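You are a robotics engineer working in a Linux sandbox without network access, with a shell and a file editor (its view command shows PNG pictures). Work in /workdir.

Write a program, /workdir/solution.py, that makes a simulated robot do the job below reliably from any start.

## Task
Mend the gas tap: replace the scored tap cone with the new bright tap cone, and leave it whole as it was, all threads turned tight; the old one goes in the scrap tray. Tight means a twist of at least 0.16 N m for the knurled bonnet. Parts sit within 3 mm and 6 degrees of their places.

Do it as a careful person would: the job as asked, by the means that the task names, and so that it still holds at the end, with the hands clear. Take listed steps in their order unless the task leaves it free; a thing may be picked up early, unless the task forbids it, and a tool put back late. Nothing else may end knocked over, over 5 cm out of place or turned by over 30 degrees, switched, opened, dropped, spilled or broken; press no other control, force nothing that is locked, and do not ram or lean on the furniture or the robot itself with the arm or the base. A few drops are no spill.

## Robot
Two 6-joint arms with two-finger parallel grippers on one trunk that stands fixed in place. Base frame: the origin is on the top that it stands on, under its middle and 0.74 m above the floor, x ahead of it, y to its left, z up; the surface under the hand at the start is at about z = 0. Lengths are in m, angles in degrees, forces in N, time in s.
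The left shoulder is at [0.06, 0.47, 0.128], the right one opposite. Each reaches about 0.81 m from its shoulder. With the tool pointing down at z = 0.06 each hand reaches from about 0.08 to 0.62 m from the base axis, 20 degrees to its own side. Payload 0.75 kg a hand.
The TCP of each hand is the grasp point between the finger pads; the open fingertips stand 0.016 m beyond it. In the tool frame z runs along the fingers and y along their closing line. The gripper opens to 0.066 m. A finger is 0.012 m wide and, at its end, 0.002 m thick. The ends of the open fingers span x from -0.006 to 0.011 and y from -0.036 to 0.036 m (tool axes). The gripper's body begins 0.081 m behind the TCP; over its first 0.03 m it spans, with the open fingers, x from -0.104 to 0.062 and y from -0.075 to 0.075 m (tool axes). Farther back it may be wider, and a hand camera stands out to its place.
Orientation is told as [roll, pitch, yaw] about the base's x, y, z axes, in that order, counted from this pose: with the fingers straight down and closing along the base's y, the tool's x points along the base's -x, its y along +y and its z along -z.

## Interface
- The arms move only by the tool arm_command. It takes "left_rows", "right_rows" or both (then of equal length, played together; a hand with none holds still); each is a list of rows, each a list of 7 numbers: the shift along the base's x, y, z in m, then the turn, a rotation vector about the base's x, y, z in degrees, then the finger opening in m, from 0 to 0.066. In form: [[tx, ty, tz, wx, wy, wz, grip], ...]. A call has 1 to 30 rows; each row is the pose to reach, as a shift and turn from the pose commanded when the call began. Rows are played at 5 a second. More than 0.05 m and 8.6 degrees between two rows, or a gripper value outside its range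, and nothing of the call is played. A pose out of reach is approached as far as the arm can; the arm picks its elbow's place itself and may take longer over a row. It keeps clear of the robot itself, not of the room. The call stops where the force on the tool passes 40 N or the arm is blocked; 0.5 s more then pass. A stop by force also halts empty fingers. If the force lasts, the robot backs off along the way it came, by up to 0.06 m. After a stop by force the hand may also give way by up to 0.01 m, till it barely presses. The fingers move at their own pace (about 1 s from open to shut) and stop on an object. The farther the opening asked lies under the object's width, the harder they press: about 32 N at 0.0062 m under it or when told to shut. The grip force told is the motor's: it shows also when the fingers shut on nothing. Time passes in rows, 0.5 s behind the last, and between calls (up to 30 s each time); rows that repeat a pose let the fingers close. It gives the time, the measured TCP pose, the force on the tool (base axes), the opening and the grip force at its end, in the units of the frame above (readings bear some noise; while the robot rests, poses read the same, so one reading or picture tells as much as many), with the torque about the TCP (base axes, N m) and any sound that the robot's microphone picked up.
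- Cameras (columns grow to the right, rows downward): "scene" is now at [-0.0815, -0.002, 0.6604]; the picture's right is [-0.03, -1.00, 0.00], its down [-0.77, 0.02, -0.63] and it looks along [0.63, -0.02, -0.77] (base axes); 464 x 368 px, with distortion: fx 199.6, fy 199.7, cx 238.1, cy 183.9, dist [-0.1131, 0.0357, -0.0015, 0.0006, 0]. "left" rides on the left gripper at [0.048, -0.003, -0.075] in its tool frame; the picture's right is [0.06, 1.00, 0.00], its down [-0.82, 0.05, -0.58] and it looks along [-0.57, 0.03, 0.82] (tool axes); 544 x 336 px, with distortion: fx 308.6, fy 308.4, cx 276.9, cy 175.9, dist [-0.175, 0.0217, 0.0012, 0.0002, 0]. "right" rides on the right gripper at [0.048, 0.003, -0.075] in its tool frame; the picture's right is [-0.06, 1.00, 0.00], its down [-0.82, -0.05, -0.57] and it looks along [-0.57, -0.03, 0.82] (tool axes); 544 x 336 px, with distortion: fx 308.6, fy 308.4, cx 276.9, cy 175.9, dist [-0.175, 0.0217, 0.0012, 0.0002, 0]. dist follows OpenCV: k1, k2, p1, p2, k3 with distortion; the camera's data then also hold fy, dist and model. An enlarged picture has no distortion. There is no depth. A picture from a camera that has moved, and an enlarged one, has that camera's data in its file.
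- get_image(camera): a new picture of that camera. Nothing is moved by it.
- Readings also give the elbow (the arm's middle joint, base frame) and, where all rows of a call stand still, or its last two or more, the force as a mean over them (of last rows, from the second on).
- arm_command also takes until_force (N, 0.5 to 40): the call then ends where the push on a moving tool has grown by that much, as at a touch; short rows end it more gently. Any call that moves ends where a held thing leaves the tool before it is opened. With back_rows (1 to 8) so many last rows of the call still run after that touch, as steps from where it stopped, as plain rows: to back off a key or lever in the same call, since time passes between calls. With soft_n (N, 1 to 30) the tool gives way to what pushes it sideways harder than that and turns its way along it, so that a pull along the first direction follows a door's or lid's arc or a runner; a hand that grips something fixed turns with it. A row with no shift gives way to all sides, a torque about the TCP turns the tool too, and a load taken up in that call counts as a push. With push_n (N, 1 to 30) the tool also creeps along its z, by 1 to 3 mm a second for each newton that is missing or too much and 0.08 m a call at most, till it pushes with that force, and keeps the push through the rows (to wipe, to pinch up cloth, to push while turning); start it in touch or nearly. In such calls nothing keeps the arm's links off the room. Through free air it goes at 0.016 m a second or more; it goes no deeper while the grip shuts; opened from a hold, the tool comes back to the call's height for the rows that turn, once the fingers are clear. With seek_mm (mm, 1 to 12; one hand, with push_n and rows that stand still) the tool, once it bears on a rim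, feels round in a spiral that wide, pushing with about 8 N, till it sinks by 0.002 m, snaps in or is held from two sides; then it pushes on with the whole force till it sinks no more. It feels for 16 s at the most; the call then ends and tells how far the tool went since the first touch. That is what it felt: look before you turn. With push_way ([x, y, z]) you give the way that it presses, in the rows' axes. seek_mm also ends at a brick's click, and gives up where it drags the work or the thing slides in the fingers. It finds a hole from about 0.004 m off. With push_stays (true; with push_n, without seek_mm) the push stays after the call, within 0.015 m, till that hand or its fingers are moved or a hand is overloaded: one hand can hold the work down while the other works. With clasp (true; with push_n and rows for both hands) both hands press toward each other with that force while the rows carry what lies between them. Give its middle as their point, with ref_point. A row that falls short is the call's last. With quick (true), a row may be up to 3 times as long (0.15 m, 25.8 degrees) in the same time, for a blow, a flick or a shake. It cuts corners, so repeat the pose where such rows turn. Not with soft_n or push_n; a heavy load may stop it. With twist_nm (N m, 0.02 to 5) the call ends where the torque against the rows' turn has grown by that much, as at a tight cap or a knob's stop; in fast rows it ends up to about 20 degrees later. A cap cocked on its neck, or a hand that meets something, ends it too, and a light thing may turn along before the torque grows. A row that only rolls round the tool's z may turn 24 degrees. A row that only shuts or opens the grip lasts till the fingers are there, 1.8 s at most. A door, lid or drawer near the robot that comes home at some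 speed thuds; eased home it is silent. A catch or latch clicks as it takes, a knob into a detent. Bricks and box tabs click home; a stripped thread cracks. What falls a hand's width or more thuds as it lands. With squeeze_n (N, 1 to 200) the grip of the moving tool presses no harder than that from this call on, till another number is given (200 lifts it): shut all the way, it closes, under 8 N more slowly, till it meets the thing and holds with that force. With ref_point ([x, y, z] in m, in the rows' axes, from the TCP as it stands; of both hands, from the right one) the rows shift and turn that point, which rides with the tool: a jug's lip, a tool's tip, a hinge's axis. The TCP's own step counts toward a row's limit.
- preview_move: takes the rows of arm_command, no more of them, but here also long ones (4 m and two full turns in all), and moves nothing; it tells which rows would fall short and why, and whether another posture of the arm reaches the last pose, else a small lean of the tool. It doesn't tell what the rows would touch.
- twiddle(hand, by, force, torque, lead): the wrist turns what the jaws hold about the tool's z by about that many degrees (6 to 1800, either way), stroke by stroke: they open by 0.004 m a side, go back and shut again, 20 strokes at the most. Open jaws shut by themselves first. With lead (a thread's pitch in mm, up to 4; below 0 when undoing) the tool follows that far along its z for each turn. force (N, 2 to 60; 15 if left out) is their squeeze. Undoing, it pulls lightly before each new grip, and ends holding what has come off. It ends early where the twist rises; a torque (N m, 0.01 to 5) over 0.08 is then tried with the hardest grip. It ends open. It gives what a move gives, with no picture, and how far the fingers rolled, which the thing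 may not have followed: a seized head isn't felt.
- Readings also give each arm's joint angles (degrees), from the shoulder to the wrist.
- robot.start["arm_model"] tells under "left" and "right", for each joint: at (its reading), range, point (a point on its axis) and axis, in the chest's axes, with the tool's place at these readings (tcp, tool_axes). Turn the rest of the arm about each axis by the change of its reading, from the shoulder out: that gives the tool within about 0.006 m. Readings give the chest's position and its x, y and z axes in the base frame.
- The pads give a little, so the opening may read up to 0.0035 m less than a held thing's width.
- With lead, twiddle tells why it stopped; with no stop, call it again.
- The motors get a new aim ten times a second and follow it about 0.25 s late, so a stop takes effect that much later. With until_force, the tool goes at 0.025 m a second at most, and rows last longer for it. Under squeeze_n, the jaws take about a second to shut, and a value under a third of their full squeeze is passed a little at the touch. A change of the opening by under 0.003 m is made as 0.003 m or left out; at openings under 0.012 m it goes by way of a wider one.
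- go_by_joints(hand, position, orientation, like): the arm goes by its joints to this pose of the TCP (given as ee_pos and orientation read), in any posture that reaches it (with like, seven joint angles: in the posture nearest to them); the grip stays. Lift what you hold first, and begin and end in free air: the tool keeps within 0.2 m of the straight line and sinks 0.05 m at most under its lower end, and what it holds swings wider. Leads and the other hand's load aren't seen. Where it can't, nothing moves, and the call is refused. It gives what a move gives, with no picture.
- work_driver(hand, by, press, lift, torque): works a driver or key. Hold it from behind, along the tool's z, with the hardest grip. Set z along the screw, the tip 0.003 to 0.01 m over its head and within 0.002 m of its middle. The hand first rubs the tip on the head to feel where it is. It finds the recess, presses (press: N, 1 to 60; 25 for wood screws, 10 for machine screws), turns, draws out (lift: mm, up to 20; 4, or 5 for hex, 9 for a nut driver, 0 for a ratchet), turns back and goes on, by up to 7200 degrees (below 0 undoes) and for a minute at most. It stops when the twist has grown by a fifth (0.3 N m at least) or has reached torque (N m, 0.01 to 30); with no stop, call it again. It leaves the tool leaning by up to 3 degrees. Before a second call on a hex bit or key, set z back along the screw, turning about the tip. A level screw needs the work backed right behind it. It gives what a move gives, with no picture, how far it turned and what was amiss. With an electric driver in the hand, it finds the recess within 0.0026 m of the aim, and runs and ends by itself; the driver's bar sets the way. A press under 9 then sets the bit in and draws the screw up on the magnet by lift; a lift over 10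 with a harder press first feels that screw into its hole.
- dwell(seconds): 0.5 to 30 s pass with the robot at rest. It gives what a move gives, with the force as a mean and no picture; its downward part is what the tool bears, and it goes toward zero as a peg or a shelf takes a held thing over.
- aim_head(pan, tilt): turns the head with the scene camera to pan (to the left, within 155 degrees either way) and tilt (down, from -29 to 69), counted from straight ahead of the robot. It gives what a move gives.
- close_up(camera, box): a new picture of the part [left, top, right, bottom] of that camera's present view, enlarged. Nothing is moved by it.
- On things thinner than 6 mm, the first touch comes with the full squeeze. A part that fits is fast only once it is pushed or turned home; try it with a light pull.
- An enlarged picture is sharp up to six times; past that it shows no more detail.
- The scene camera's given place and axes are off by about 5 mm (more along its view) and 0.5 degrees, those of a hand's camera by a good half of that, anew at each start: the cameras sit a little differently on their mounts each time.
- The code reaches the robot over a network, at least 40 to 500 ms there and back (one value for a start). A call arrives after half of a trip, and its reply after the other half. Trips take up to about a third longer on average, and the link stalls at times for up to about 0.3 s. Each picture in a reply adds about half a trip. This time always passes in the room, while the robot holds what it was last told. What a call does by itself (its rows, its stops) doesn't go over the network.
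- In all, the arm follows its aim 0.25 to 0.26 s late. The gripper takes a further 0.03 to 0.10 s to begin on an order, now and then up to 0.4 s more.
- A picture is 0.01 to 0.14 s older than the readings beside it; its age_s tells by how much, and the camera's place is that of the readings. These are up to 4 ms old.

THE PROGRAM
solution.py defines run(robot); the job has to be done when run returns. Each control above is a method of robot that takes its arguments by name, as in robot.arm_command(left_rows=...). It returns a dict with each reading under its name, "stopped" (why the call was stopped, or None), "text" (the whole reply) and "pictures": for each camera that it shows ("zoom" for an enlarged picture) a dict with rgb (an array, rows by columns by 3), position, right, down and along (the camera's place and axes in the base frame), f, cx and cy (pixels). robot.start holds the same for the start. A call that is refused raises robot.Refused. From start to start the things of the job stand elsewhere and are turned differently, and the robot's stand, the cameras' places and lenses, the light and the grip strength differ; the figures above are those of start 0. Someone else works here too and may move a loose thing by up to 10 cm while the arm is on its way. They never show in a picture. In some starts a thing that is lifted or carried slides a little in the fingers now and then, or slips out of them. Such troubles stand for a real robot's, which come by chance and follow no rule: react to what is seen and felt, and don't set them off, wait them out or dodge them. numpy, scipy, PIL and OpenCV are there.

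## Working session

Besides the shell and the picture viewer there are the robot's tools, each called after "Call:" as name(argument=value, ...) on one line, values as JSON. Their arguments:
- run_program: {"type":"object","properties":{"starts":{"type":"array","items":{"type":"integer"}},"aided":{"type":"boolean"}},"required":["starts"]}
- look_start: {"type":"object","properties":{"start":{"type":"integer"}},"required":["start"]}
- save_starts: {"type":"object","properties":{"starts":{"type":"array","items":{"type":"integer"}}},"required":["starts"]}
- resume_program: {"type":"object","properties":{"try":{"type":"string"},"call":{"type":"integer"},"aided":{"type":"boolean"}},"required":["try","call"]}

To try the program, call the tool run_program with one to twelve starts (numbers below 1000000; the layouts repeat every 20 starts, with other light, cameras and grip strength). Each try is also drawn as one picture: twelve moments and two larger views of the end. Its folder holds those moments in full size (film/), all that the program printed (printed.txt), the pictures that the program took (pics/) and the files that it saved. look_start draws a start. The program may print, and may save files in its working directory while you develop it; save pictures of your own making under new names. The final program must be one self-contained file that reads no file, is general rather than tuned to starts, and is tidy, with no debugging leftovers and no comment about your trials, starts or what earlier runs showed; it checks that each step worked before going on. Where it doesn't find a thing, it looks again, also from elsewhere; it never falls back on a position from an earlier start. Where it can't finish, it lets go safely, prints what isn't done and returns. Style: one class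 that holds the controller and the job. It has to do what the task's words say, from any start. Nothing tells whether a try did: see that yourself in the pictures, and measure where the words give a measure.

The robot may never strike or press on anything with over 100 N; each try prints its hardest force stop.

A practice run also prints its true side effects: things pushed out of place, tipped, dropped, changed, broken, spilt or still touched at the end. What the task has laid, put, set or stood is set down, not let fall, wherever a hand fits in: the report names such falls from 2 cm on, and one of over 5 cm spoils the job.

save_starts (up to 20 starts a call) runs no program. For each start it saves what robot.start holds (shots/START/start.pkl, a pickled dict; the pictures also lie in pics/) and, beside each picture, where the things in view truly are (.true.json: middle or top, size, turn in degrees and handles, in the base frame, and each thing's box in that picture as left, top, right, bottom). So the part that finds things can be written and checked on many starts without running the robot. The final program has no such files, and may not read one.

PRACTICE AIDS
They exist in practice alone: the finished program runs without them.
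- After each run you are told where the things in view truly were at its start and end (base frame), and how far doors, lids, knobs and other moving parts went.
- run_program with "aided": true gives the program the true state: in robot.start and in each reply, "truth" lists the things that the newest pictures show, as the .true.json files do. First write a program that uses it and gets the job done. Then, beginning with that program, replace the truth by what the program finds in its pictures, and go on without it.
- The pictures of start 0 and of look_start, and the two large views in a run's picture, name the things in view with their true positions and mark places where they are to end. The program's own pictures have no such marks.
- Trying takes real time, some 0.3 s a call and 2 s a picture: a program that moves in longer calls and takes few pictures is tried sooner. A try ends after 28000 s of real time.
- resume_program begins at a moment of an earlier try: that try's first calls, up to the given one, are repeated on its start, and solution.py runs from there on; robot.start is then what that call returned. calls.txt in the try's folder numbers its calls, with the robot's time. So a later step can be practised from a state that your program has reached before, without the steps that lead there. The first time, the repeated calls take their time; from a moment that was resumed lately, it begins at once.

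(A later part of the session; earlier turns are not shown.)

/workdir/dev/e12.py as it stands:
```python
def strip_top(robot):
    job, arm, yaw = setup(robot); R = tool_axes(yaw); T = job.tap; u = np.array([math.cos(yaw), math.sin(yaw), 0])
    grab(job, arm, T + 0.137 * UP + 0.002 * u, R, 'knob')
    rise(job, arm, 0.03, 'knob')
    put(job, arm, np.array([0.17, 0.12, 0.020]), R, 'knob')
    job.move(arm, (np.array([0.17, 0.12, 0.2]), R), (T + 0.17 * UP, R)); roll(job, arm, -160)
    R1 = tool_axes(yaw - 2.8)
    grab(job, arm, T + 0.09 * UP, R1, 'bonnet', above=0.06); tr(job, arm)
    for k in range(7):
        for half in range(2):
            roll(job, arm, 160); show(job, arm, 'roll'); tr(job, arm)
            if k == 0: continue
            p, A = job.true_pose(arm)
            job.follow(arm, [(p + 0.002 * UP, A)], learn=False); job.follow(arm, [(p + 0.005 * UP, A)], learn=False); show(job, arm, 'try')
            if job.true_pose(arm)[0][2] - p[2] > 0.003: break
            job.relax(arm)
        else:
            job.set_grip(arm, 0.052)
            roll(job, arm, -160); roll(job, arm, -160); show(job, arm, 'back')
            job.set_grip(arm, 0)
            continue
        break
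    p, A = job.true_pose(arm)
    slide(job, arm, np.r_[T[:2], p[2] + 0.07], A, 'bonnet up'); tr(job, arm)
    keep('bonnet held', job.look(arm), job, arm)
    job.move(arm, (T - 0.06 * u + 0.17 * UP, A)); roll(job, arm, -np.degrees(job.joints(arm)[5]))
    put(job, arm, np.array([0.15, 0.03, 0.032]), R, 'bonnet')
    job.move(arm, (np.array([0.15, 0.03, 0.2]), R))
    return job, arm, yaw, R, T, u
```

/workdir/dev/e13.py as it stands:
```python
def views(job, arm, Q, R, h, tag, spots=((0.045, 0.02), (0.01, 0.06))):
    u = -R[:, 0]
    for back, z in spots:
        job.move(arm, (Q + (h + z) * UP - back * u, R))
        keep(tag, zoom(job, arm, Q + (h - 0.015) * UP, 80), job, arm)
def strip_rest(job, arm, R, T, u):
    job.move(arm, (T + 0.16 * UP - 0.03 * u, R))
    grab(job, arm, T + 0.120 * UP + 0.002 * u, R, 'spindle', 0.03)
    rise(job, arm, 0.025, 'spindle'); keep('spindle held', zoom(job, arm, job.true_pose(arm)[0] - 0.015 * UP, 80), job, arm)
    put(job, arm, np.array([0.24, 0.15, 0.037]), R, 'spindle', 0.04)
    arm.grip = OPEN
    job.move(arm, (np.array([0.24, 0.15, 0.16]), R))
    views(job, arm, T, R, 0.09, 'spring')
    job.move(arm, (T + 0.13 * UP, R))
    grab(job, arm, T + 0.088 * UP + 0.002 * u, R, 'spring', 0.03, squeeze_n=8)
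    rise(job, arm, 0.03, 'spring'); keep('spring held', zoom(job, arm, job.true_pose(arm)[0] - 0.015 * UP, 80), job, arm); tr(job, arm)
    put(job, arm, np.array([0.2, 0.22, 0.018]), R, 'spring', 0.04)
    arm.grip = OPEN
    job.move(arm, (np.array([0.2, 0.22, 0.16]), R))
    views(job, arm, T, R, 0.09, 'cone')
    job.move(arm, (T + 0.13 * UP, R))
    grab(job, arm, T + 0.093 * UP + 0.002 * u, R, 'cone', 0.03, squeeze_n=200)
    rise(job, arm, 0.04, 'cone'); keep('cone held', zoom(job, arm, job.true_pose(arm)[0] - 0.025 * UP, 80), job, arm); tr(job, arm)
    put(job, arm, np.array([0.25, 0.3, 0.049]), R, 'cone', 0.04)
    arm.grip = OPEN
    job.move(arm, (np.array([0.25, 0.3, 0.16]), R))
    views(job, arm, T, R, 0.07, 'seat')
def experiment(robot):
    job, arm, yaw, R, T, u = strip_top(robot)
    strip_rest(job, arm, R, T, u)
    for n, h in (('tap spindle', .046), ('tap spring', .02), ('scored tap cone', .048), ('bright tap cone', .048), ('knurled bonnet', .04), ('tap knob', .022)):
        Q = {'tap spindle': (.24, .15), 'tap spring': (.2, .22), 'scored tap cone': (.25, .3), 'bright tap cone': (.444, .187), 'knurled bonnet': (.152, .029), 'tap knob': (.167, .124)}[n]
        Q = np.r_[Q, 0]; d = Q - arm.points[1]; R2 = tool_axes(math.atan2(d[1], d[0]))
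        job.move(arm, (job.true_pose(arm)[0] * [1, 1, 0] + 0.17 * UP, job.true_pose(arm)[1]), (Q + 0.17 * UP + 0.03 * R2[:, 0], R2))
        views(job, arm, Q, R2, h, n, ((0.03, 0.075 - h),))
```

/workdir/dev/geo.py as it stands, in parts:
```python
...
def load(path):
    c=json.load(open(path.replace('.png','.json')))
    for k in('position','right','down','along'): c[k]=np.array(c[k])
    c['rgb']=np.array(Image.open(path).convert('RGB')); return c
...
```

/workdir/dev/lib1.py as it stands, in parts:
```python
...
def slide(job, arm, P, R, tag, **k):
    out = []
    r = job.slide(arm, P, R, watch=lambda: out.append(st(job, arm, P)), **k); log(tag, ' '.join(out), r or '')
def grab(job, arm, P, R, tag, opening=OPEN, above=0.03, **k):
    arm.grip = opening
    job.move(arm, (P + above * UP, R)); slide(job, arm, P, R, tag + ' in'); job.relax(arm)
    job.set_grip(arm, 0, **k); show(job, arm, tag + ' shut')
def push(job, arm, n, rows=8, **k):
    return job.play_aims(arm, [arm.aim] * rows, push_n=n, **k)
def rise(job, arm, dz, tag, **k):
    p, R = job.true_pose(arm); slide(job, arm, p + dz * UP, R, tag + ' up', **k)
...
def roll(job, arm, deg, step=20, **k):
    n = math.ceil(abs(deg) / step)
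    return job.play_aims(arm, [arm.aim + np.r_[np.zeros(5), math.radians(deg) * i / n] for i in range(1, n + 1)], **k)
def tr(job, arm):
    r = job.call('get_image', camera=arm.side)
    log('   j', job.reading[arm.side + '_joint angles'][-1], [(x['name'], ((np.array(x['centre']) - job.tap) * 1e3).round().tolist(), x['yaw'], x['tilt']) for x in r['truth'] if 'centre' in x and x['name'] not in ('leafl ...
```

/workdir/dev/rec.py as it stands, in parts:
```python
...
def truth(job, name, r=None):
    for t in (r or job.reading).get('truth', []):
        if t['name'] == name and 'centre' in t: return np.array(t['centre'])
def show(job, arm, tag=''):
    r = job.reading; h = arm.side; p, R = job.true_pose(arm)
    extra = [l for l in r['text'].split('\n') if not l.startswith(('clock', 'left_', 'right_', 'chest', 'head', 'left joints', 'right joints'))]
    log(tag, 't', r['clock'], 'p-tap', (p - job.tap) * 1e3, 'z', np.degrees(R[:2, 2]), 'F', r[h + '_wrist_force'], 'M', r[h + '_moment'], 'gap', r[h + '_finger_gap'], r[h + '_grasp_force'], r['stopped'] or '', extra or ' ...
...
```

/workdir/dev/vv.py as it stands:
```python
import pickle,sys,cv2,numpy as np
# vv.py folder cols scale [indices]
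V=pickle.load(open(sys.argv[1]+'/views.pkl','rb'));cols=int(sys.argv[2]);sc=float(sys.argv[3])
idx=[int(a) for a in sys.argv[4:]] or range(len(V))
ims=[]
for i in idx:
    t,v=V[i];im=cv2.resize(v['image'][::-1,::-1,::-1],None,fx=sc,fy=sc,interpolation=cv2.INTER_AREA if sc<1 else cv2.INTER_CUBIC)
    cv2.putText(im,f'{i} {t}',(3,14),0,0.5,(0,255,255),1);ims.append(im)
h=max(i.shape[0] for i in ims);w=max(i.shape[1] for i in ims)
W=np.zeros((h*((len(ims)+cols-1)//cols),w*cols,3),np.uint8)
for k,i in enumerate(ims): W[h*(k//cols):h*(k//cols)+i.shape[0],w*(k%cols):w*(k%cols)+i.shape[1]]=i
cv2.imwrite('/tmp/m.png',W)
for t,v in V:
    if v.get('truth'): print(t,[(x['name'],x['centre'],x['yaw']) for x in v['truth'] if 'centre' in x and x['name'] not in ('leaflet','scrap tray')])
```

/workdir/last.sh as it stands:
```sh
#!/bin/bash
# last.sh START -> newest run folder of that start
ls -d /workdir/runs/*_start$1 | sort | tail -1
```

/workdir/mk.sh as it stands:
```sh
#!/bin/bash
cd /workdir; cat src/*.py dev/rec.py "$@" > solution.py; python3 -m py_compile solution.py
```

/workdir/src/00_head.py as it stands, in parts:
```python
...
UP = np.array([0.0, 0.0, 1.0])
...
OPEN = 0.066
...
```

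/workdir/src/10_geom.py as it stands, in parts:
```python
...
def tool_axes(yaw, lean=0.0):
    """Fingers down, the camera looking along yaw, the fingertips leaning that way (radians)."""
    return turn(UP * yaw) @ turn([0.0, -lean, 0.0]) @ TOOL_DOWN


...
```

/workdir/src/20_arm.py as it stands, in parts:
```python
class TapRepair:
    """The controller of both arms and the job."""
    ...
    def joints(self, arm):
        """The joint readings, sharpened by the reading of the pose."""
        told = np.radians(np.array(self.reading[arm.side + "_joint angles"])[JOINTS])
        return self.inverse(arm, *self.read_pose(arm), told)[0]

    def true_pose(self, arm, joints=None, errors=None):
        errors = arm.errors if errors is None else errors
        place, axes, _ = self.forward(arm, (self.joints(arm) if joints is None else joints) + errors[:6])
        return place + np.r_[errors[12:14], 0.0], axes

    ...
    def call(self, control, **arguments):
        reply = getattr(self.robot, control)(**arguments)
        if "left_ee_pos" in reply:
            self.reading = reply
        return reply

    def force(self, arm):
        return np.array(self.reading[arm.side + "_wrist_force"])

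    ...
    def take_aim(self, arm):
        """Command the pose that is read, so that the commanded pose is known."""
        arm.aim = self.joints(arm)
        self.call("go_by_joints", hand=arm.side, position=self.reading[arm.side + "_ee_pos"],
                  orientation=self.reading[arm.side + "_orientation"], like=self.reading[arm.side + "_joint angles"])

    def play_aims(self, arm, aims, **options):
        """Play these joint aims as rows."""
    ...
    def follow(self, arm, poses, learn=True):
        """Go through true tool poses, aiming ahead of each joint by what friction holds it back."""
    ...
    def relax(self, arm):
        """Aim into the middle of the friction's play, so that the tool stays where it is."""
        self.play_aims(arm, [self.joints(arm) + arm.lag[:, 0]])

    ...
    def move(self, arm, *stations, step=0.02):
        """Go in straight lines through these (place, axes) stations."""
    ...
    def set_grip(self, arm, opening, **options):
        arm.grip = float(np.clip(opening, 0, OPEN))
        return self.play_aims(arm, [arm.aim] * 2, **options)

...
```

```bash
cd /workdir && sed -n '/^bonnet open/,$p' $(./last.sh 8)/log.txt | cut -c1-300; python3 dev/vv.py $(./last.sh 8) 3 0.8 1 2 3 4 5 6 7 8 9 10 11 12 13 14 15 | tail -1
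```

```text
bonnet open t 156.1 p-tap [-235.63  -16.22   36.95] z [-0.51  1.36] F [2.5, -3.0, -0.1] M [-0.13, -0.06, -0.04] gap 0.0656 0.0  
spindle in 141:-1.1,0.2(2) 136:-0.4,0.5(2) 132:0.2,0.6(2) 128:0.4,0.5(2) 124:0.3,0.2(2) 122:0.2,0.2(2) 121:-0.2,0.4(2) 
spindle shut t 170.9 p-tap [  1.47  -1.5  117.4 ] z [ 0.06 -0.03] F [3.6, -4.5, 1.3] M [0.15, 0.09, -0.01] gap 0.0066 24.7  
spindle up 124:1.9,-0.1(-4) 125:0.5,-0.0(-5) 130:0.1,0.2(-5) 134:0.4,0.1(-4) 139:0.4,-0.2(-4) 140:-0.2,-0.5(-2) 144:-0.4,0.0(-2) 
spindle down 65:-0.2,0.0(3) 59:-0.2,0.4(2) 55:-0.3,0.2(2) 50:-0.0,0.1(3) 45:0.3,0.0(3) 43:0.1,0.2(2) 41:-0.3,0.2(2) 
spindle down t 187.8 p-tap [-140.07  100.53   34.35] z [-0.05  0.04] F [0.3, 0.3, 7.5] M [-0.03, -0.06, -0.02] gap 0.0066 24.8  
spindle open t 190.0 p-tap [-139.67  100.34   34.63] z [0.09 0.01] F [-0.4, -0.4, -1.7] M [0.06, 0.09, 0.0] gap 0.0396 0.0  
spring in 112:0.2,-0.3(2) 110:0.6,-0.4(2) 105:0.3,-0.1(1) 96:0.5,-0.4(1) 90:0.4,-0.1(0) 88:0.0,-0.1(1) 
spring shut t 205.2 p-tap [ 1.61 -2.08 88.12] z [-0.01 -0.08] F [-2.4, 2.0, 1.4] M [-0.12, -0.09, 0.04] gap 0.0169 7.2  
spring up 93:1.1,0.0(-4) 98:0.8,0.1(-5) 105:0.8,0.2(-3) 110:0.7,0.1(-4) 113:0.0,0.3(-4) 115:-0.5,0.3(-5) 117:-0.4,0.3(-3) 120:0.4,0.0(-3) 
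   j -1.3 [('tap spring', [1.0, 0.0, 108.0], -90.0, 0), ('scored tap cone', [0.0, 0.0, 68.0], -89.0, 0)]
spring down 44:-0.5,0.1(4) 39:-1.3,0.3(3) 35:-0.2,0.1(3) 30:-0.4,0.2(3) 25:-1.2,0.7(3) 23:0.3,0.3(3) 22:0.6,0.1(3) 
spring down t 223.7 p-tap [-179.32  169.04   17.24] z [ 0.31 -0.08] F [-0.1, 0.1, 3.5] M [0.03, 0.01, -0.01] gap 0.0169 7.1  
spring open t 225.8 p-tap [-178.9   168.16   17.52] z [ 0.57 -0.25] F [2.1, -1.7, -1.3] M [0.08, 0.12, 0.02] gap 0.0399 0.1  
cone in 118:-0.1,0.8(2) 113:-0.6,0.9(2) 109:-0.6,0.7(2) 100:-1.0,-1.4(4) 97:-0.2,-1.4(4) 95:-0.1,0.4(2) 91:-1.0,1.2(0) 
cone shut t 241.7 p-tap [ 1.39 -1.   93.14] z [-0.27  0.11] F [-4.5, 4.2, -0.5] M [-0.09, -0.06, 0.0] gap 0.0099 25.4  
cone up 100:1.5,-0.5(-5) 106:2.4,0.2(-4) 107:0.9,1.3(-4) 111:0.2,1.5(-5) 116:-0.1,1.3(-2) 121:-0.5,0.3(-5) 127:-0.1,-0.1(-2) 131:-0.4,-0.4(-4) 135:-0.7,-0.4(-3) 
   j -1.1 [('scored tap cone', [0.0, 1.0, 110.0], -88.0, 1)]
cone down 77:-0.5,-0.2(4) 72:-0.1,-0.1(2) 68:0.1,0.9(4) 63:0.1,0.4(3) 59:0.3,0.4(3) 56:-0.2,-0.1(3) 53:-1.2,-0.0(2) 
cone down t 261.4 p-tap [-129.38  250.06   47.9 ] z [-0.36  0.18] F [0.3, -0.6, 8.2] M [-0.01, -0.02, -0.01] gap 0.0099 25.5  
cone open t 263.5 p-tap [-128.06  249.06   48.27] z [-0.06 -0.23] F [-0.7, -0.8, -2.7] M [-0.03, -0.09, -0.01] gap 0.0399 0.1  
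tap knob [('bright tap cone', [0.444, 0.187, 0.024], 90.0), ('knurled bonnet', [0.15, 0.033, 0.019], -44.0), ('tap knob', [0.169, 0.125, 0.011], -90.0), ('scored tap cone', [0.251, 0.301, 0.024], -88.0)]
```

View /tmp/m.png

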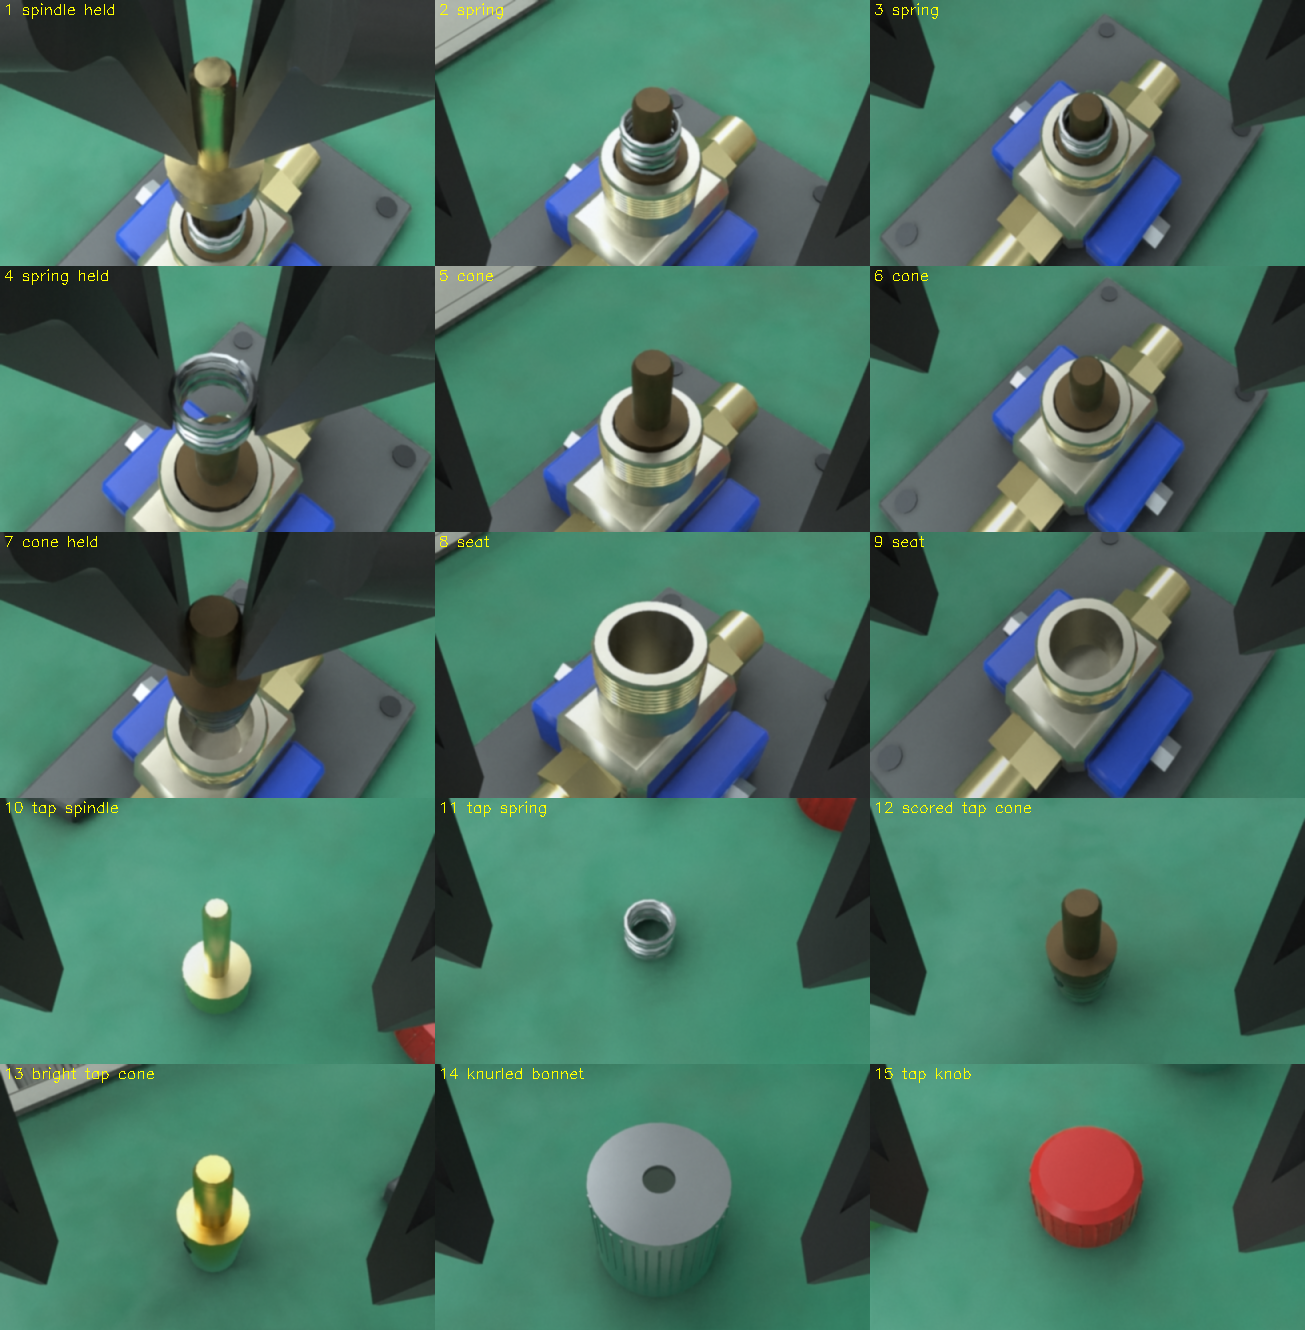

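```bash
cd /workdir && grep -n "^bonnet" $(./last.sh 8)/log.txt | cut -c1-330; cp $(./last.sh 8)/views.pkl dev/views020.pkl
python3 - <<'E'
s=open('/workdir/dev/e13.py').read()
open('/workdir/dev/e13b.py','w').write(s[:s.index('def experiment')].replace("    views(job, arm, T","    if 0: views(job, arm, T"))
E
cat > dev/e14.py <<'E'
def where(job, arm, name, Q):
    d = Q - arm.points[1]; R = tool_axes(math.atan2(d[1], d[0])); p, A = job.true_pose(arm)
    job.move(arm, (p * [1, 1, 0] + 0.17 * UP, A), (Q + 0.17 * UP + 0.04 * R[:, 0], R), (Q + 0.1 * UP + 0.03 * R[:, 0], R))
    t = truth(job, name, job.call('get_image', camera=arm.side))
    return (Q if t is None else t * [1, 1, 0]), R
def bring(job, arm, name, Q, h, R, T, clear, opening=0.04, off=0.002, **k):
    Q, R2 = where(job, arm, name, np.r_[Q, 0])
    grab(job, arm, Q + h * UP - off * R2[:, 0], R2, name, opening, **k); h = job.true_pose(arm)[0][2]
    p, A = job.true_pose(arm); P = T - off * R[:, 0]
    job.move(arm, (p * [1, 1, 0] + (clear + h + 0.005) * UP, A), (P + (clear + h) * UP, R))
    job.follow(arm, [(P + (clear + h - 0.003) * UP, R)]); tr(job, arm)
    return P, h
def experiment(robot):
    job, arm, yaw, R, T, u = strip_top(robot)
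    strip_rest(job, arm, R, T, u)
    for name, Q, h, clear, seat, k in (('bright tap cone', (.444, .187), 0.050, 0.09, 0.044, dict(squeeze_n=200)), ('tap spring', (.201, .22), 0.019, 0.11, 0.070, dict(squeeze_n=8)), ('tap spindle', (.24, .152), 0.036, 0.11, 0.083, dict(squeeze_n=200))):
        P, h = bring(job, arm, name, Q, h, R, T, clear, **k)
        slide(job, arm, P + (seat + h + 0.002) * UP, R, name + ' insert'); push(job, arm, 2, 5); show(job, arm, 'seated h %.1f' % (h * 1e3)); job.relax(arm)
        job.set_grip(arm, 0.035); rise(job, arm, 0.03, 'off', step=0.01); tr(job, arm)
    P, h = bring(job, arm, 'knurled bonnet', (.151, .03), 0.028, R, T, 0.145, OPEN, 0)
    roll(job, arm, 160); R1 = tool_axes(yaw + 2.8)
    slide(job, arm, P + (0.066 + h) * UP, R1, 'bonnet insert'); push(job, arm, 4, 5); show(job, arm, 'seated h %.1f' % (h * 1e3)); tr(job, arm)
    for k in range(6):
        for half in range(2):
            s = roll(job, arm, -160, step=12, push_n=4, twist_nm=0.2); show(job, arm, 'screw'); tr(job, arm)
            if s: break
        if s: break
        job.relax(arm); job.set_grip(arm, 0.052); roll(job, arm, 160); roll(job, arm, 160); job.set_grip(arm, 0)
    for k in range(4):
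        roll(job, arm, -3); show(job, arm, 'more'); tr(job, arm)
    job.relax(arm); job.set_grip(arm, 0.056); p, A = job.true_pose(arm); job.move(arm, (p + 0.07 * UP, A)); roll(job, arm, -np.degrees(job.joints(arm)[5]))
    P, h = bring(job, arm, 'tap knob', (.168, .124), 0.021, R, T, 0.145, OPEN)
    slide(job, arm, P + (0.118 + h) * UP, R, 'knob insert')
    for n in (3, 8, 14, 20, 28):
        push(job, arm, n, 6); show(job, arm, 'press h %.1f' % (h * 1e3)); tr(job, arm)
    job.relax(arm); job.set_grip(arm, 0.056); rise(job, arm, 0.025, 'off', step=0.01); tr(job, arm)
E
./mk.sh dev/lib1.py dev/e12.py dev/e13b.py dev/e14.py
```

```text
13:bonnet in 134:-1.1,-0.1(2) 125:-1.2,-0.3(2) 119:-0.5,-0.3(2) 115:-0.3,-0.4(2) 109:-0.1,0.1(2) 104:0.3,0.5(4) 98:-0.3,0.4(2) 94:-0.1,0.5(0) 94:-0.0,0.5(2) 93:0.2,0.5(2) 90:-0.3,0.1(3) 
14:bonnet shut t 69.6 p-tap [ 0.58 -0.28 91.39] z [ 0.09 -0.27] F [-0.3, 0.4, 0.2] M [-0.11, -0.06, 0.01] gap 0.039 24.5  
41:bonnet up 115:1.9,0.0(-5) 120:1.3,0.1(-5) 124:0.3,-0.3(-5) 131:0.6,0.5(-3) 136:-0.6,0.6(-5) 139:0.1,0.8(-6) 143:-0.9,0.7(-6) 151:-0.1,0.2(-5) 157:0.3,0.1(-6) 163:1.0,-0.5(-5) 168:0.6,-0.6(-6) 173:0.1,-0.6(-6) 176:-0.2,-0.8(-6) 180:-0.5,0.1(1) 
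43:bonnet down 55:-0.4,-1.0(2) 50:0.2,-0.7(2) 44:-0.3,0.7(2) 40:-0.4,0.7(2) 39:2.2,-0.4(-1) 38:-0.4,-0.6(-2) 38:0.7,1.4(2) 38:0.8,1.5(2) 37:1.2,1.3(3) 37:0.9,0.9(7) 37:0.8,0.9(9) 37:0.8,0.9(9) 37:0.8,1.0(11) 37:0.8,1.0(14) blocked
44:bonnet down t 154.0 p-tap [-232.25  -16.01   36.73] z [-0.4   1.19] F [-0.4, 1.3, 8.2] M [-0.2, 0.08, -0.02] gap 0.0386 24.8  
45:bonnet open t 156.1 p-tap [-235.63  -16.22   36.95] z [-0.51  1.36] F [2.5, -3.0, -0.1] M [-0.13, -0.06, -0.04] gap 0.0656 0.0  
```

Call:
run_program(starts=[8], aided=true)

```text
start 8: the program ran to its end; ended at 139 s after 126 calls; force stops 0; side effects: none; picture: runs/021_start8/film.png
truly, at the start (base frame, m): bright tap cone middle [0.444, 0.187, 0.024], turned 90.0 degrees; knurled bonnet middle [0.38, 0.05, 0.079], turned -90.0 degrees; tap knob middle [0.38, 0.05, 0.127], turned -90.0 degrees; scrap tray top [0.246, -0.146, 0.006], turned -117.0 degrees; scrap tray middle [0.246, -0.146, 0.018], turned -117.0 degrees; leaflet middle [0.632, 0.149, 0.133], turned -90.0 degrees
truly, at the end (base frame, m): bright tap cone middle [0.444, 0.187, 0.024], turned 90.0 degrees; tap spindle middle [0.38, 0.05, 0.106], turned -82.0 degrees; knurled bonnet middle [0.38, 0.05, 0.083], turned -16.0 degrees; tap knob middle [0.169, 0.123, 0.011], turned -90.0 degrees; scrap tray top [0.246, -0.146, 0.006], turned -117.0 degrees; scrap tray middle [0.246, -0.146, 0.018], turned -117.0 degrees; leaflet middle [0.632, 0.149, 0.133], turned -90.0 degrees
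and", **{arm.side + "_rows": rows}, **options)["stopped"]
              ~~~~~~~~~^^^^^^^^^^^^^^^^^^^^^^^^^^^^^^^^^^^^^^^^^^^^^^^^^^^^^^^^
  File "solution.py", line 303, in call
    reply = getattr(self.robot, control)(**arguments)
  File "solution.py", line 528, in f
    r = getattr(s.r, name)(**k); s.log.append((name, k, s.strip(r))); return r
           ~~~~~~~~~~~~^^
Refused: row 1 steps farther than a row can; nothing moved
```

```bash
cd /workdir && sed -n '/^cone open/,$p' $(./last.sh 8)/log.txt | cut -c1-330
```

```text
(no output)
```

```bash
cd /workdir && sed -n '/^bonnet shut/,$p' $(./last.sh 8)/log.txt | grep -v '^  ' | cut -c1-230 | head -30
```

```text
bonnet shut t 67.5 p-tap [-0.15 -0.15 91.04] z [ 0.08 -0.15] F [2.2, -3.0, 0.1] M [0.07, -0.07, 0.03] gap 0.0393 25.3  
roll t 69.7 p-tap [-1.68  1.84 91.47] z [-0.17  0.23] F [-3.2, 3.8, 1.5] M [-0.23, 0.04, -0.07] gap 0.039 24.8  
roll t 71.9 p-tap [-0.85 -0.74 92.22] z [ 0.22 -0.34] F [2.7, -3.9, 0.0] M [-0.05, 0.32, -0.02] gap 0.039 25.3  
back t 77.5 p-tap [-0.45 -0.53 92.11] z [ 0.33 -0.3 ] F [4.5, -7.1, 1.4] M [0.1, 0.08, 0.0] gap 0.0521 0.2  
roll t 81.0 p-tap [-2.07  1.54 91.76] z [-0.11  0.16] F [-0.4, 0.6, 2.3] M [0.09, -0.01, -0.05] gap 0.0387 24.2  
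try t 82.6 p-tap [-2.28  1.84 92.36] z [-0.11  0.17] F [-2.4, 3.4, -16.6] M [-0.14, -0.16, 0.09] gap 0.0386 24.7  
roll t 85.7 p-tap [-0.74 -1.13 93.39] z [ 0.51 -0.69] F [0.6, -2.0, -10.6] M [-0.18, -0.17, -0.04] gap 0.0383 23.6  
try t 87.3 p-tap [-0.64 -1.02 93.88] z [ 0.62 -0.63] F [0.9, -0.5, -18.0] M [-0.21, -0.09, 0.09] gap 0.0382 22.5  
back t 93.9 p-tap [-1.34 -1.31 97.74] z [ 0.84 -0.79] F [-4.1, 5.9, -1.7] M [-0.04, -0.06, -0.02] gap 0.0522 0.0  
roll t 97.4 p-tap [-2.09  2.06 98.1 ] z [ 0.34 -0.14] F [-4.5, 5.3, 4.7] M [0.23, 0.0, -0.06] gap 0.0387 25.2  
try t 99.2 p-tap [ -2.19   2.35 102.11] z [0.22 0.02] F [-10.2, 15.4, -19.0] M [-0.12, -0.12, -0.04] gap 0.0384 23.8  
bonnet up 102:-2.9,-0.3(-5) 103:-2.2,-0.4(-19) blocked
bonnet down 64:1.3,-0.3(2) 60:-1.7,0.2(1) 55:-0.5,0.8(2) 50:0.3,0.6(2) 45:0.4,0.7(3) 41:-0.1,0.5(3) 39:-0.5,0.0(3) 37:-0.5,-0.3(3) 37:2.2,-0.3(-1) 38:0.2,-0.5(-3) 35:0.4,-0.5(-0) 
bonnet down t 119.4 p-tap [-229.7   -22.38   25.97] z [-0.07 -0.09] F [-0.1, 0.1, 2.9] M [-0.17, -0.07, 0.02] gap 0.0 19.6  
bonnet open t 122.0 p-tap [-231.    -21.79   24.89] z [-0.19  0.08] F [-0.5, 0.3, -1.8] M [-0.12, -0.05, 0.02] gap 0.066 0.1  
spindle in 142:-0.9,0.5(3) 135:-1.0,0.5(3) 133:0.2,0.1(3) 126:-0.3,-0.5(2) 121:0.3,-1.1(0) 119:0.6,-1.2(-2) 
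spindle shut t 135.6 p-tap [  1.77  -3.48 121.45] z [0.14 0.  ] F [-4.6, 7.2, 0.8] M [-0.17, -0.05, -0.02] gap 0.0066 25.6  
spindle up 126:1.0,-0.1(-16) blocked
Traceback (most recent call last):
Refused: row 1 steps farther than a row can; nothing moved
```

```bash
cd /workdir && python3 - <<'E'
s=open('dev/e12.py').read()
a=s.index('    for k in range(7)'); b=s.index('    p, A = job.true_pose(arm)\n    slide')
s=s[:a]+'''    for k in range(4):
        roll(job, arm, 160); roll(job, arm, 160 if k < 3 else 10); show(job, arm, 'roll'); tr(job, arm)
        if k < 3:
            job.set_grip(arm, 0.052); roll(job, arm, -160); roll(job, arm, -160); job.set_grip(arm, 0)
'''+s[b:]
open('dev/e12.py','w').write(s)
E
./mk.sh dev/lib1.py dev/e12.py dev/e13b.py dev/e14.py
```

```text
(no output)
```

Call:
run_program(starts=[8], aided=true)

```text
start 8: the program ran to its end; ended at 475 s after 444 calls; force stops 0; side effects: none; picture: runs/022_start8/film.png
truly, at the start (base frame, m): bright tap cone middle [0.444, 0.187, 0.024], turned 90.0 degrees; knurled bonnet middle [0.38, 0.05, 0.079], turned -90.0 degrees; tap knob middle [0.38, 0.05, 0.127], turned -90.0 degrees; scrap tray top [0.246, -0.146, 0.006], turned -117.0 degrees; scrap tray middle [0.246, -0.146, 0.018], turned -117.0 degrees; leaflet middle [0.632, 0.149, 0.133], turned -90.0 degrees
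truly, at the end (base frame, m): knurled bonnet middle [0.38, 0.05, 0.079], turned 24.0 degrees; tap knob middle [0.38, 0.05, 0.127], turned -70.0 degrees; scored tap cone middle [0.248, 0.302, 0.024], turned -89.0 degrees; scrap tray top [0.246, -0.146, 0.006], turned -117.0 degrees; leaflet middle [0.632, 0.149, 0.133], turned -90.0 degrees; scrap tray middle [0.246, -0.146, 0.018], turned -117.0 degrees
```

```bash
cd /workdir && sed -n '/^cone open/,$p' $(./last.sh 8)/log.txt | cut -c1-300
```

```text
cone open t 237.9 p-tap [-129.63  249.27   48.06] z [ 0.15 -0.2 ] F [-0.5, 0.7, -0.9] M [0.1, 0.04, -0.02] gap 0.0399 0.1  
bright tap cone in 72:-0.6,-0.6(3) 66:-0.4,0.2(3) 59:-0.5,0.7(3) 54:0.2,0.5(3) 53:0.2,0.5(3) 50:-0.1,0.2(2) 
bright tap cone shut t 251.5 p-tap [ 66.13 135.5   50.59] z [0.03 0.08] F [-2.8, 2.1, -0.7] M [-0.04, -0.01, -0.01] gap 0.01 25.1  
   j -1.4 [('bright tap cone', [0.0, 2.0, 108.0], 73.0, 1)]
bright tap cone insert 124:-0.3,-0.7(1) 118:-0.3,-0.9(2) 112:0.1,-0.3(1) 109:-0.4,-0.3(-1) 107:0.2,-0.1(2) 103:-0.1,0.1(2) 101:-0.7,-0.1(0) 101:1.6,0.3(-3) 96:-0.2,-0.2(-0) 
seated h 50.6 t 264.8 p-tap [ 0.64 -1.32 94.51] z [ 0.14 -0.36] F [-0.9, 1.4, 6.2] M [0.02, 0.05, 0.01] gap 0.0099 24.6  
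off up 108:2.4,-0.7(-1) 115:0.6,-0.4(-4) 122:0.1,0.2(-3) 124:0.5,0.5(-3) 
   j -1.3 [('bright tap cone', [0.0, 0.0, 68.0], 73.0, 0)]
tap spring in 46:1.3,0.3(1) 41:-0.4,-0.5(3) 35:0.7,0.0(3) 31:0.3,-0.1(4) 24:0.6,0.5(4) 22:-0.7,0.6(3) 21:2.3,0.5(0) 22:0.9,0.2(-3) 19:0.6,-0.1(1) 
tap spring shut t 286.8 p-tap [-180.62  170.16   19.27] z [-0.17  0.18] F [0.9, -1.3, 0.3] M [0.16, 0.14, 0.02] gap 0.0164 6.8  
   j -1.5 [('bright tap cone', [0.0, 0.0, 68.0], 73.0, 0), ('tap spring', [1.0, 1.0, 108.0], -82.0, 1)]
tap spring insert 115:-1.1,0.4(1) 109:-1.1,-0.0(2) 104:-0.6,-0.2(2) 100:-0.4,-0.4(2) 96:-0.2,-0.1(3) 94:2.1,-0.1(2) 90:-0.0,-0.1(1) 
seated h 19.3 t 299.8 p-tap [ 1.15 -1.7  89.49] z [ 0.34 -0.47] F [-0.3, 0.1, 6.9] M [0.02, 0.09, 0.0] gap 0.0159 7.8  
off up 100:0.3,-0.4(-4) 110:-0.1,1.0(-4) 119:1.3,-0.1(-2) 120:0.3,-0.0(-4) 
   j -1.0 [('bright tap cone', [0.0, 0.0, 68.0], 75.0, 0), ('tap spring', [0.0, 0.0, 77.0], -75.0, 0)]
tap spindle in 60:0.5,-0.5(3) 55:-0.2,-0.3(3) 50:-0.1,-0.2(4) 46:-0.6,0.2(3) 42:-0.2,0.9(3) 39:1.9,0.0(0) 36:-0.6,-0.0(3) 
tap spindle shut t 317.7 p-tap [-139.84   99.83   36.26] z [0.09 0.08] F [1.2, -3.3, -0.5] M [0.1, 0.08, 0.0] gap 0.0066 24.6  
   j -1.5 [('bright tap cone', [0.0, 0.0, 68.0], 75.0, 0), ('tap spring', [0.0, 0.0, 77.0], -75.0, 0), ('tap spindle', [1.0, -1.0, 126.0], -83.0, 0)]
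tap spindle insert 134:-0.6,0.0(2) 130:-0.5,0.0(3) 127:-0.0,-0.2(2) 122:-0.3,-0.0(3) 
seated h 36.3 t 327.6 p-tap [  1.23  -2.06 119.31] z [ 0.06 -0.42] F [-0.5, 1.1, 7.3] M [0.02, 0.02, 0.0] gap 0.0066 24.6  
off up 129:0.7,0.2(-4) 142:0.8,-0.5(-4) 145:0.2,-0.6(-3) 148:0.9,-0.7(-4) 150:-0.3,1.0(3) 
   j -1.6 [('bright tap cone', [0.0, 0.0, 68.0], 75.0, 0), ('tap spindle', [1.0, 0.0, 106.0], -82.0, 0)]
knurled bonnet in 55:-0.0,0.2(3) 50:-0.4,0.6(2) 44:-0.3,0.6(3) 39:0.9,0.4(3) 34:-0.4,0.6(3) 31:-1.0,0.3(3) 30:0.5,0.7(1) 30:0.8,0.5(0) 28:0.4,0.4(0) 
knurled bonnet shut t 348.3 p-tap [-228.07  -22.09   27.75] z [ 0.15 -0.04] F [0.9, -0.3, 0.2] M [-0.14, 0.02, 0.0] gap 0.0389 24.8  
   j -1.1 [('bright tap cone', [0.0, 0.0, 68.0], 75.0, 0), ('tap spindle', [1.0, 0.0, 106.0], -82.0, 0), ('knurled bonnet', [1.0, -1.0, 161.0], -32.0, 0)]
bonnet insert 156:-0.7,-0.1(2) 148:-1.7,-0.1(3) 145:-0.5,-0.2(1) 142:0.2,-0.4(1) 138:0.5,-0.4(2) 134:0.5,-0.2(1) 127:-0.3,-0.1(2) 117:-0.2,1.0(2) 109:-0.1,0.9(1) 105:-0.0,-0.4(0) 100:-0.6,-0.5(2) 98:-0.1,-0.4(2) 93:-0.8,-0.5(3) 
seated h 27.8 t 368.5 p-tap [-0.77  0.18 92.83] z [-0.12 -0.06] F [-1.4, 1.4, 7.4] M [-0.1, -0.05, -0.01] gap 0.0382 23.7  
   j 159.3 [('bright tap cone', [0.0, -1.0, 68.0], 75.0, 1), ('tap spindle', [1.0, -1.0, 106.0], -82.0, 1), ('knurled bonnet', [1.0, -1.0, 85.0], 124.0, 4)]
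screw t 372.7 p-tap [-1.27  0.39 91.72] z [-0.01  0.05] F [-1.7, 0.6, 8.9] M [0.05, -0.09, 0.0] gap 0.0382 23.3  
   j -0.4 [('bright tap cone', [0.0, 0.0, 68.0], 75.0, 0), ('tap spindle', [0.0, -1.0, 106.0], -82.0, 0), ('knurled bonnet', [0.0, 0.0, 84.0], -36.0, 0)]
screw t 376.9 p-tap [-1.48  1.1  90.81] z [0.01 0.38] F [0.1, 0.6, 7.8] M [0.16, -0.02, 0.03] gap 0.0382 23.6  
   j -159.9 [('bright tap cone', [0.0, 0.0, 68.0], 75.0, 0), ('tap spindle', [0.0, -1.0, 106.0], -82.0, 0), ('knurled bonnet', [0.0, 0.0, 83.0], 164.0, 0)]
screw t 388.7 p-tap [-1.68  1.32 91.17] z [0.49 0.07] F [-0.8, 0.5, 6.8] M [-0.06, -0.03, 0.06] gap 0.0393 25.0  
   j 0.5 [('bright tap cone', [0.0, 0.0, 68.0], 75.0, 0), ('tap spindle', [0.0, -1.0, 106.0], -82.0, 0), ('knurled bonnet', [0.0, 0.0, 82.0], 4.0, 0)]
screw t 392.9 p-tap [-0.87  0.53 90.23] z [ 0.75 -0.3 ] F [-1.2, 1.2, 8.6] M [-0.07, -0.07, 0.04] gap 0.0392 24.7  
   j -159.1 [('bright tap cone', [0.0, 0.0, 68.0], 75.0, 0), ('tap spindle', [0.0, -1.0, 106.0], -82.0, 0), ('knurled bonnet', [0.0, 0.0, 82.0], -155.0, 0)]
screw t 405.3 p-tap [-2.48  1.94 90.83] z [ 0.74 -0.21] F [-1.3, 2.8, 5.2] M [-0.19, -0.08, 0.01] gap 0.0382 23.5  
   j 1.5 [('bright tap cone', [0.0, 0.0, 68.0], 75.0, 0), ('tap spindle', [0.0, -1.0, 106.0], -82.0, 0), ('knurled bonnet', [0.0, 0.0, 81.0], 55.0, 0)]
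screw t 409.5 p-tap [-0.16  0.24 90.09] z [ 1.11 -0.82] F [-0.1, 1.1, 7.4] M [0.0, 0.16, 0.02] gap 0.0382 23.4  
   j -157.9 [('bright tap cone', [0.0, 0.0, 68.0], 75.0, 0), ('tap spindle', [0.0, -1.0, 106.0], -82.0, 0), ('knurled bonnet', [0.0, 0.0, 80.0], -104.0, 0)]
screw t 421.5 p-tap [-1.67  1.26 89.28] z [ 1.23 -1.06] F [-1.8, 2.5, 7.0] M [-0.1, -0.14, 0.02] gap 0.0383 23.6  
   j 2.6 [('bright tap cone', [0.0, 0.0, 68.0], 75.0, 0), ('tap spindle', [0.0, -1.0, 106.0], -82.0, 0), ('knurled bonnet', [0.0, 0.0, 80.0], 89.0, 0)]
screw t 424.3 p-tap [-1.76  0.87 88.26] z [ 1.38 -1.08] F [0.6, 0.2, 7.2] M [0.25, 0.39, 0.0] gap 0.0383 23.6  
   j -56.5 [('bright tap cone', [0.0, 0.0, 68.0], 75.0, 0), ('tap spindle', [0.0, -1.0, 106.0], -82.0, 0), ('knurled bonnet', [0.0, 0.0, 79.0], 28.0, 0)]
more t 425.1 p-tap [-1.66  0.86 88.27] z [ 1.25 -1.13] F [0.7, -1.7, 8.0] M [0.2, 0.15, 0.31] gap 0.0383 23.1  
   j -58.2 [('bright tap cone', [0.0, 0.0, 68.0], 75.0, 0), ('tap spindle', [0.0, -1.0, 106.0], -82.0, 0), ('knurled bonnet', [0.0, 0.0, 79.0], 26.0, 0)]
more t 425.9 p-tap [-1.66  0.85 88.18] z [ 1.12 -1.19] F [0.5, -2.4, 8.9] M [0.11, 0.16, 0.49] gap 0.0383 23.0  
   j -60.3 [('bright tap cone', [0.0, 0.0, 68.0], 75.0, 0), ('tap spindle', [0.0, -1.0, 106.0], -82.0, 0), ('knurled bonnet', [0.0, 0.0, 79.0], 24.0, 0)]
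more t 426.8 p-tap [-1.66  1.16 88.08] z [ 1.18 -1.05] F [0.5, -0.8, 7.0] M [0.01, 0.2, 0.53] gap 0.0386 23.7  
   j -63.0 [('bright tap cone', [0.0, 0.0, 68.0], 75.0, 0), ('tap spindle', [0.0, -1.0, 106.0], -82.0, 0), ('knurled bonnet', [0.0, 0.0, 79.0], 24.0, 0)]
more t 427.6 p-tap [-1.46  1.35 87.69] z [ 1.08 -1.07] F [1.4, -3.1, 10.9] M [0.15, 0.32, 0.5] gap 0.039 25.2  
   j -66.5 [('bright tap cone', [0.0, 0.0, 68.0], 75.0, 0), ('tap spindle', [0.0, -1.0, 106.0], -82.0, 0), ('knurled bonnet', [0.0, 0.0, 79.0], 24.0, 0)]
tap knob in 47:0.7,-0.7(3) 42:-0.3,0.2(4) 38:-0.4,0.3(3) 33:-0.4,0.9(3) 28:-0.1,0.7(4) 24:-0.2,0.7(3) 22:-0.7,0.7(2) 
tap knob shut t 446.0 p-tap [-210.64   71.81   21.29] z [ 0.12 -0.25] F [0.3, -0.4, 0.4] M [-0.19, -0.02, -0.02] gap 0.0344 25.4  
   j -1.4 [('bright tap cone', [0.0, 0.0, 68.0], 75.0, 0), ('knurled bonnet', [0.0, 0.0, 79.0], 24.0, 0), ('tap knob', [0.0, 0.0, 152.0], -70.0, 0)]
knob insert 158:-0.2,-0.6(3) 154:-0.7,-0.3(3) 145:-0.2,1.2(-3) 143:0.5,1.2(2) 143:0.3,1.2(0) 144:1.3,0.6(-2) 140:0.4,-0.1(4) 
press h 21.3 t 459.4 p-tap [ -0.26  -0.69 138.66] z [-0.45  0.45] F [0.1, -0.3, 5.8] M [0.04, 0.07, -0.02] gap 0.0347 25.0  
   j -1.1 [('bright tap cone', [0.0, 0.0, 68.0], 75.0, 0), ('knurled bonnet', [0.0, 0.0, 79.0], 24.0, 0), ('tap knob', [-1.0, 1.0, 128.0], -70.0, 1)]
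press h 21.3 t 462.0 p-tap [  0.15  -1.08 138.24] z [-0.25  0.35] F [-2.3, 4.7, 5.0] M [-0.16, -0.08, -0.02] gap 0.0347 25.0  
   j -1.1 [('bright tap cone', [0.0, 0.0, 68.0], 75.0, 0), ('knurled bonnet', [0.0, 0.0, 79.0], 24.0, 0), ('tap knob', [0.0, 0.0, 128.0], -70.0, 1)]
press h 21.3 t 464.6 p-tap [  0.74  -2.07 137.08] z [ 0.28 -0.38] F [-0.8, 0.4, 10.4] M [0.04, 0.05, -0.02] gap 0.0347 24.5  
   j -1.1 [('bright tap cone', [0.0, 0.0, 68.0], 75.0, 0), ('knurled bonnet', [0.0, 0.0, 79.0], 24.0, 0), ('tap knob', [1.0, -1.0, 127.0], -70.0, 1)]
press h 21.3 t 467.2 p-tap [  1.13  -2.54 137.09] z [ 1.03 -1.44] F [-1.7, 1.8, 10.3] M [-0.07, 0.01, 0.02] gap 0.0347 25.2  
   j -1.1 [('bright tap cone', [0.0, -1.0, 68.0], 75.0, 1), ('knurled bonnet', [0.0, 0.0, 79.0], 24.0, 0), ('tap knob', [1.0, -2.0, 127.0], -70.0, 2)]
press h 21.3 t 469.9 p-tap [  2.24  -3.8  137.04] z [ 2.28 -3.  ] F [-0.8, 2.0, 10.2] M [-0.18, -0.1, 0.04] gap 0.0347 25.0  
   j -1.1 [('bright tap cone', [0.0, 0.0, 68.0], 75.0, 0), ('knurled bonnet', [0.0, 0.0, 79.0], 24.0, 0), ('tap knob', [2.0, -3.0, 127.0], -70.0, 5)]
off up 143:-0.3,-0.2(-5) 151:-0.4,-0.2(-4) 158:0.2,-0.4(-4) 163:0.2,-0.3(-5) 
   j -1.1 [('bright tap cone', [0.0, 0.0, 68.0], 75.0, 0), ('knurled bonnet', [0.0, 0.0, 79.0], 24.0, 0), ('tap knob', [0.0, 0.0, 127.0], -70.0, 0)]
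```

```bash
cd /workdir && python3 - <<'E'
import pickle,glob
L=pickle.load(open(sorted(glob.glob('runs/*_start8'))[-1]+'/calls.pkl','rb'))
for i,(n,k,r) in enumerate(L):
    if 'heard' in r.get('text','') or r.get('stopped') or (k.get('push_n') and i>425) or (k.get('twist_nm') and i>385):
        print(i,n,{a:b for a,b in k.items() if 'rows' not in a},r.get('heard'),r['stopped'],r['left_ee_pos'],r['left_wrist_force'],r.get('left_mean force'),r['left_moment'])
E
```

```text
24 arm_command {} pop None [0.3818, 0.0429, 0.1356] [-4.5, 6.5, -0.4] [-1.48, 1.58, -0.35] [-0.12, -0.09, -0.01]
386 arm_command {'push_n': 4, 'twist_nm': 0.2} None stopped in row 7 (left hand): the torque grew by the amount asked; the commanded pose is now the measured one [0.3781, 0.0451, 0.0878] [0.5, -1.9, 0.3] None [0.27, 0.34, -0.33]
426 arm_command {'push_n': 8} None None [0.38, 0.0433, 0.1374] [-0.8, 1.8, 8.3] [2.95, -4.0, 12.88] [-0.13, -0.09, -0.06]
429 arm_command {'push_n': 14} snap None [0.3807, 0.0421, 0.1363] [3.7, -4.8, 18.2] [3.7, -4.76, 17.31] [0.09, 0.1, 0.02]
432 arm_command {'push_n': 20} None None [0.381, 0.0417, 0.1363] [2.5, -3.7, 22.4] [2.61, -3.54, 20.15] [0.3, 0.21, 0.01]
435 arm_command {'push_n': 28} None None [0.3822, 0.0404, 0.1363] [0.6, -1.2, 30.2] [1.29, -1.55, 23.72] [0.33, 0.29, -0.04]
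```

```bash
cd /workdir && cat > dev/e15.py <<'E'
def experiment(robot):
    job = TapRepair(robot); job.tap = np.zeros(3); arm = job.arms['left']; job.take_aim(arm)
    R = tool_axes(-0.9); out = []
    job.move(arm, (np.array([0.22, 0.3, 0.26]), R), (np.array([0.16, 0.05, 0.16]), R), (np.array([0.14, 0.0, 0.12]), R))
    job.relax(arm)
    for j, amp, n in ((4, 1.0, 8), (2, 1.6, 12), (1, 2.2, 12), (0, 0.6, 8)):
        base = arm.aim.copy()
        for k in list(range(1, n + 1)) + list(range(n - 1, -n - 1, -1)) + list(range(-n + 1, n // 2)):
            a = base.copy(); a[j] += math.radians(amp * k / n)
            job.play_aims(arm, [a]); out.append((j, a, job.joints(arm), np.array(job.reading['left_joint angles']), job.force(arm)))
    pickle.dump(out, open('id.pkl', 'wb'))
E
./mk.sh dev/e15.py
cat > dev/plot15.py <<'E'
import pickle,sys,numpy as np,cv2
W=np.full((330*len(sys.argv[1:]),1320,3),255,np.uint8)
for r,f in enumerate(sys.argv[1:]):
  D=pickle.load(open(f+'/id.pkl','rb'))
  for c,j in enumerate((4,2,1,0)):
    E=[d for d in D if d[0]==j]; a=np.degrees([d[1] for d in E]); q=np.degrees([d[2] for d in E])
    a0=(a[:,j].max()+a[:,j].min())/2; s=140/np.abs(a[:,j]-a0).max()*0.75; o=np.array([165+330*c,165+330*r])
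    cv2.line(W,tuple(o+[-150,150]),tuple(o+[150,-150]),(200,200,200))
    for k,col in ((j,(0,0,255)),)+tuple((m,cc) for m,cc in ((1,(255,0,0)),(2,(0,160,0)),(4,(0,160,255))) if m!=j):
        y=q[:,k]-(a0 if k==j else a[:,k]); P=np.int32(o+np.c_[(a[:,j]-a0)*s,-y*s])
        cv2.polylines(W,[P],False,col); [cv2.circle(W,tuple(map(int,p)),2,col,-1) for p in P]
    cv2.putText(W,'joint %d  1deg=%dpx'%(j,s),tuple(o+[-150,-145]),0,0.5,0)
cv2.imwrite('/tmp/m.png',W)
E
```

```text
(no output)
```

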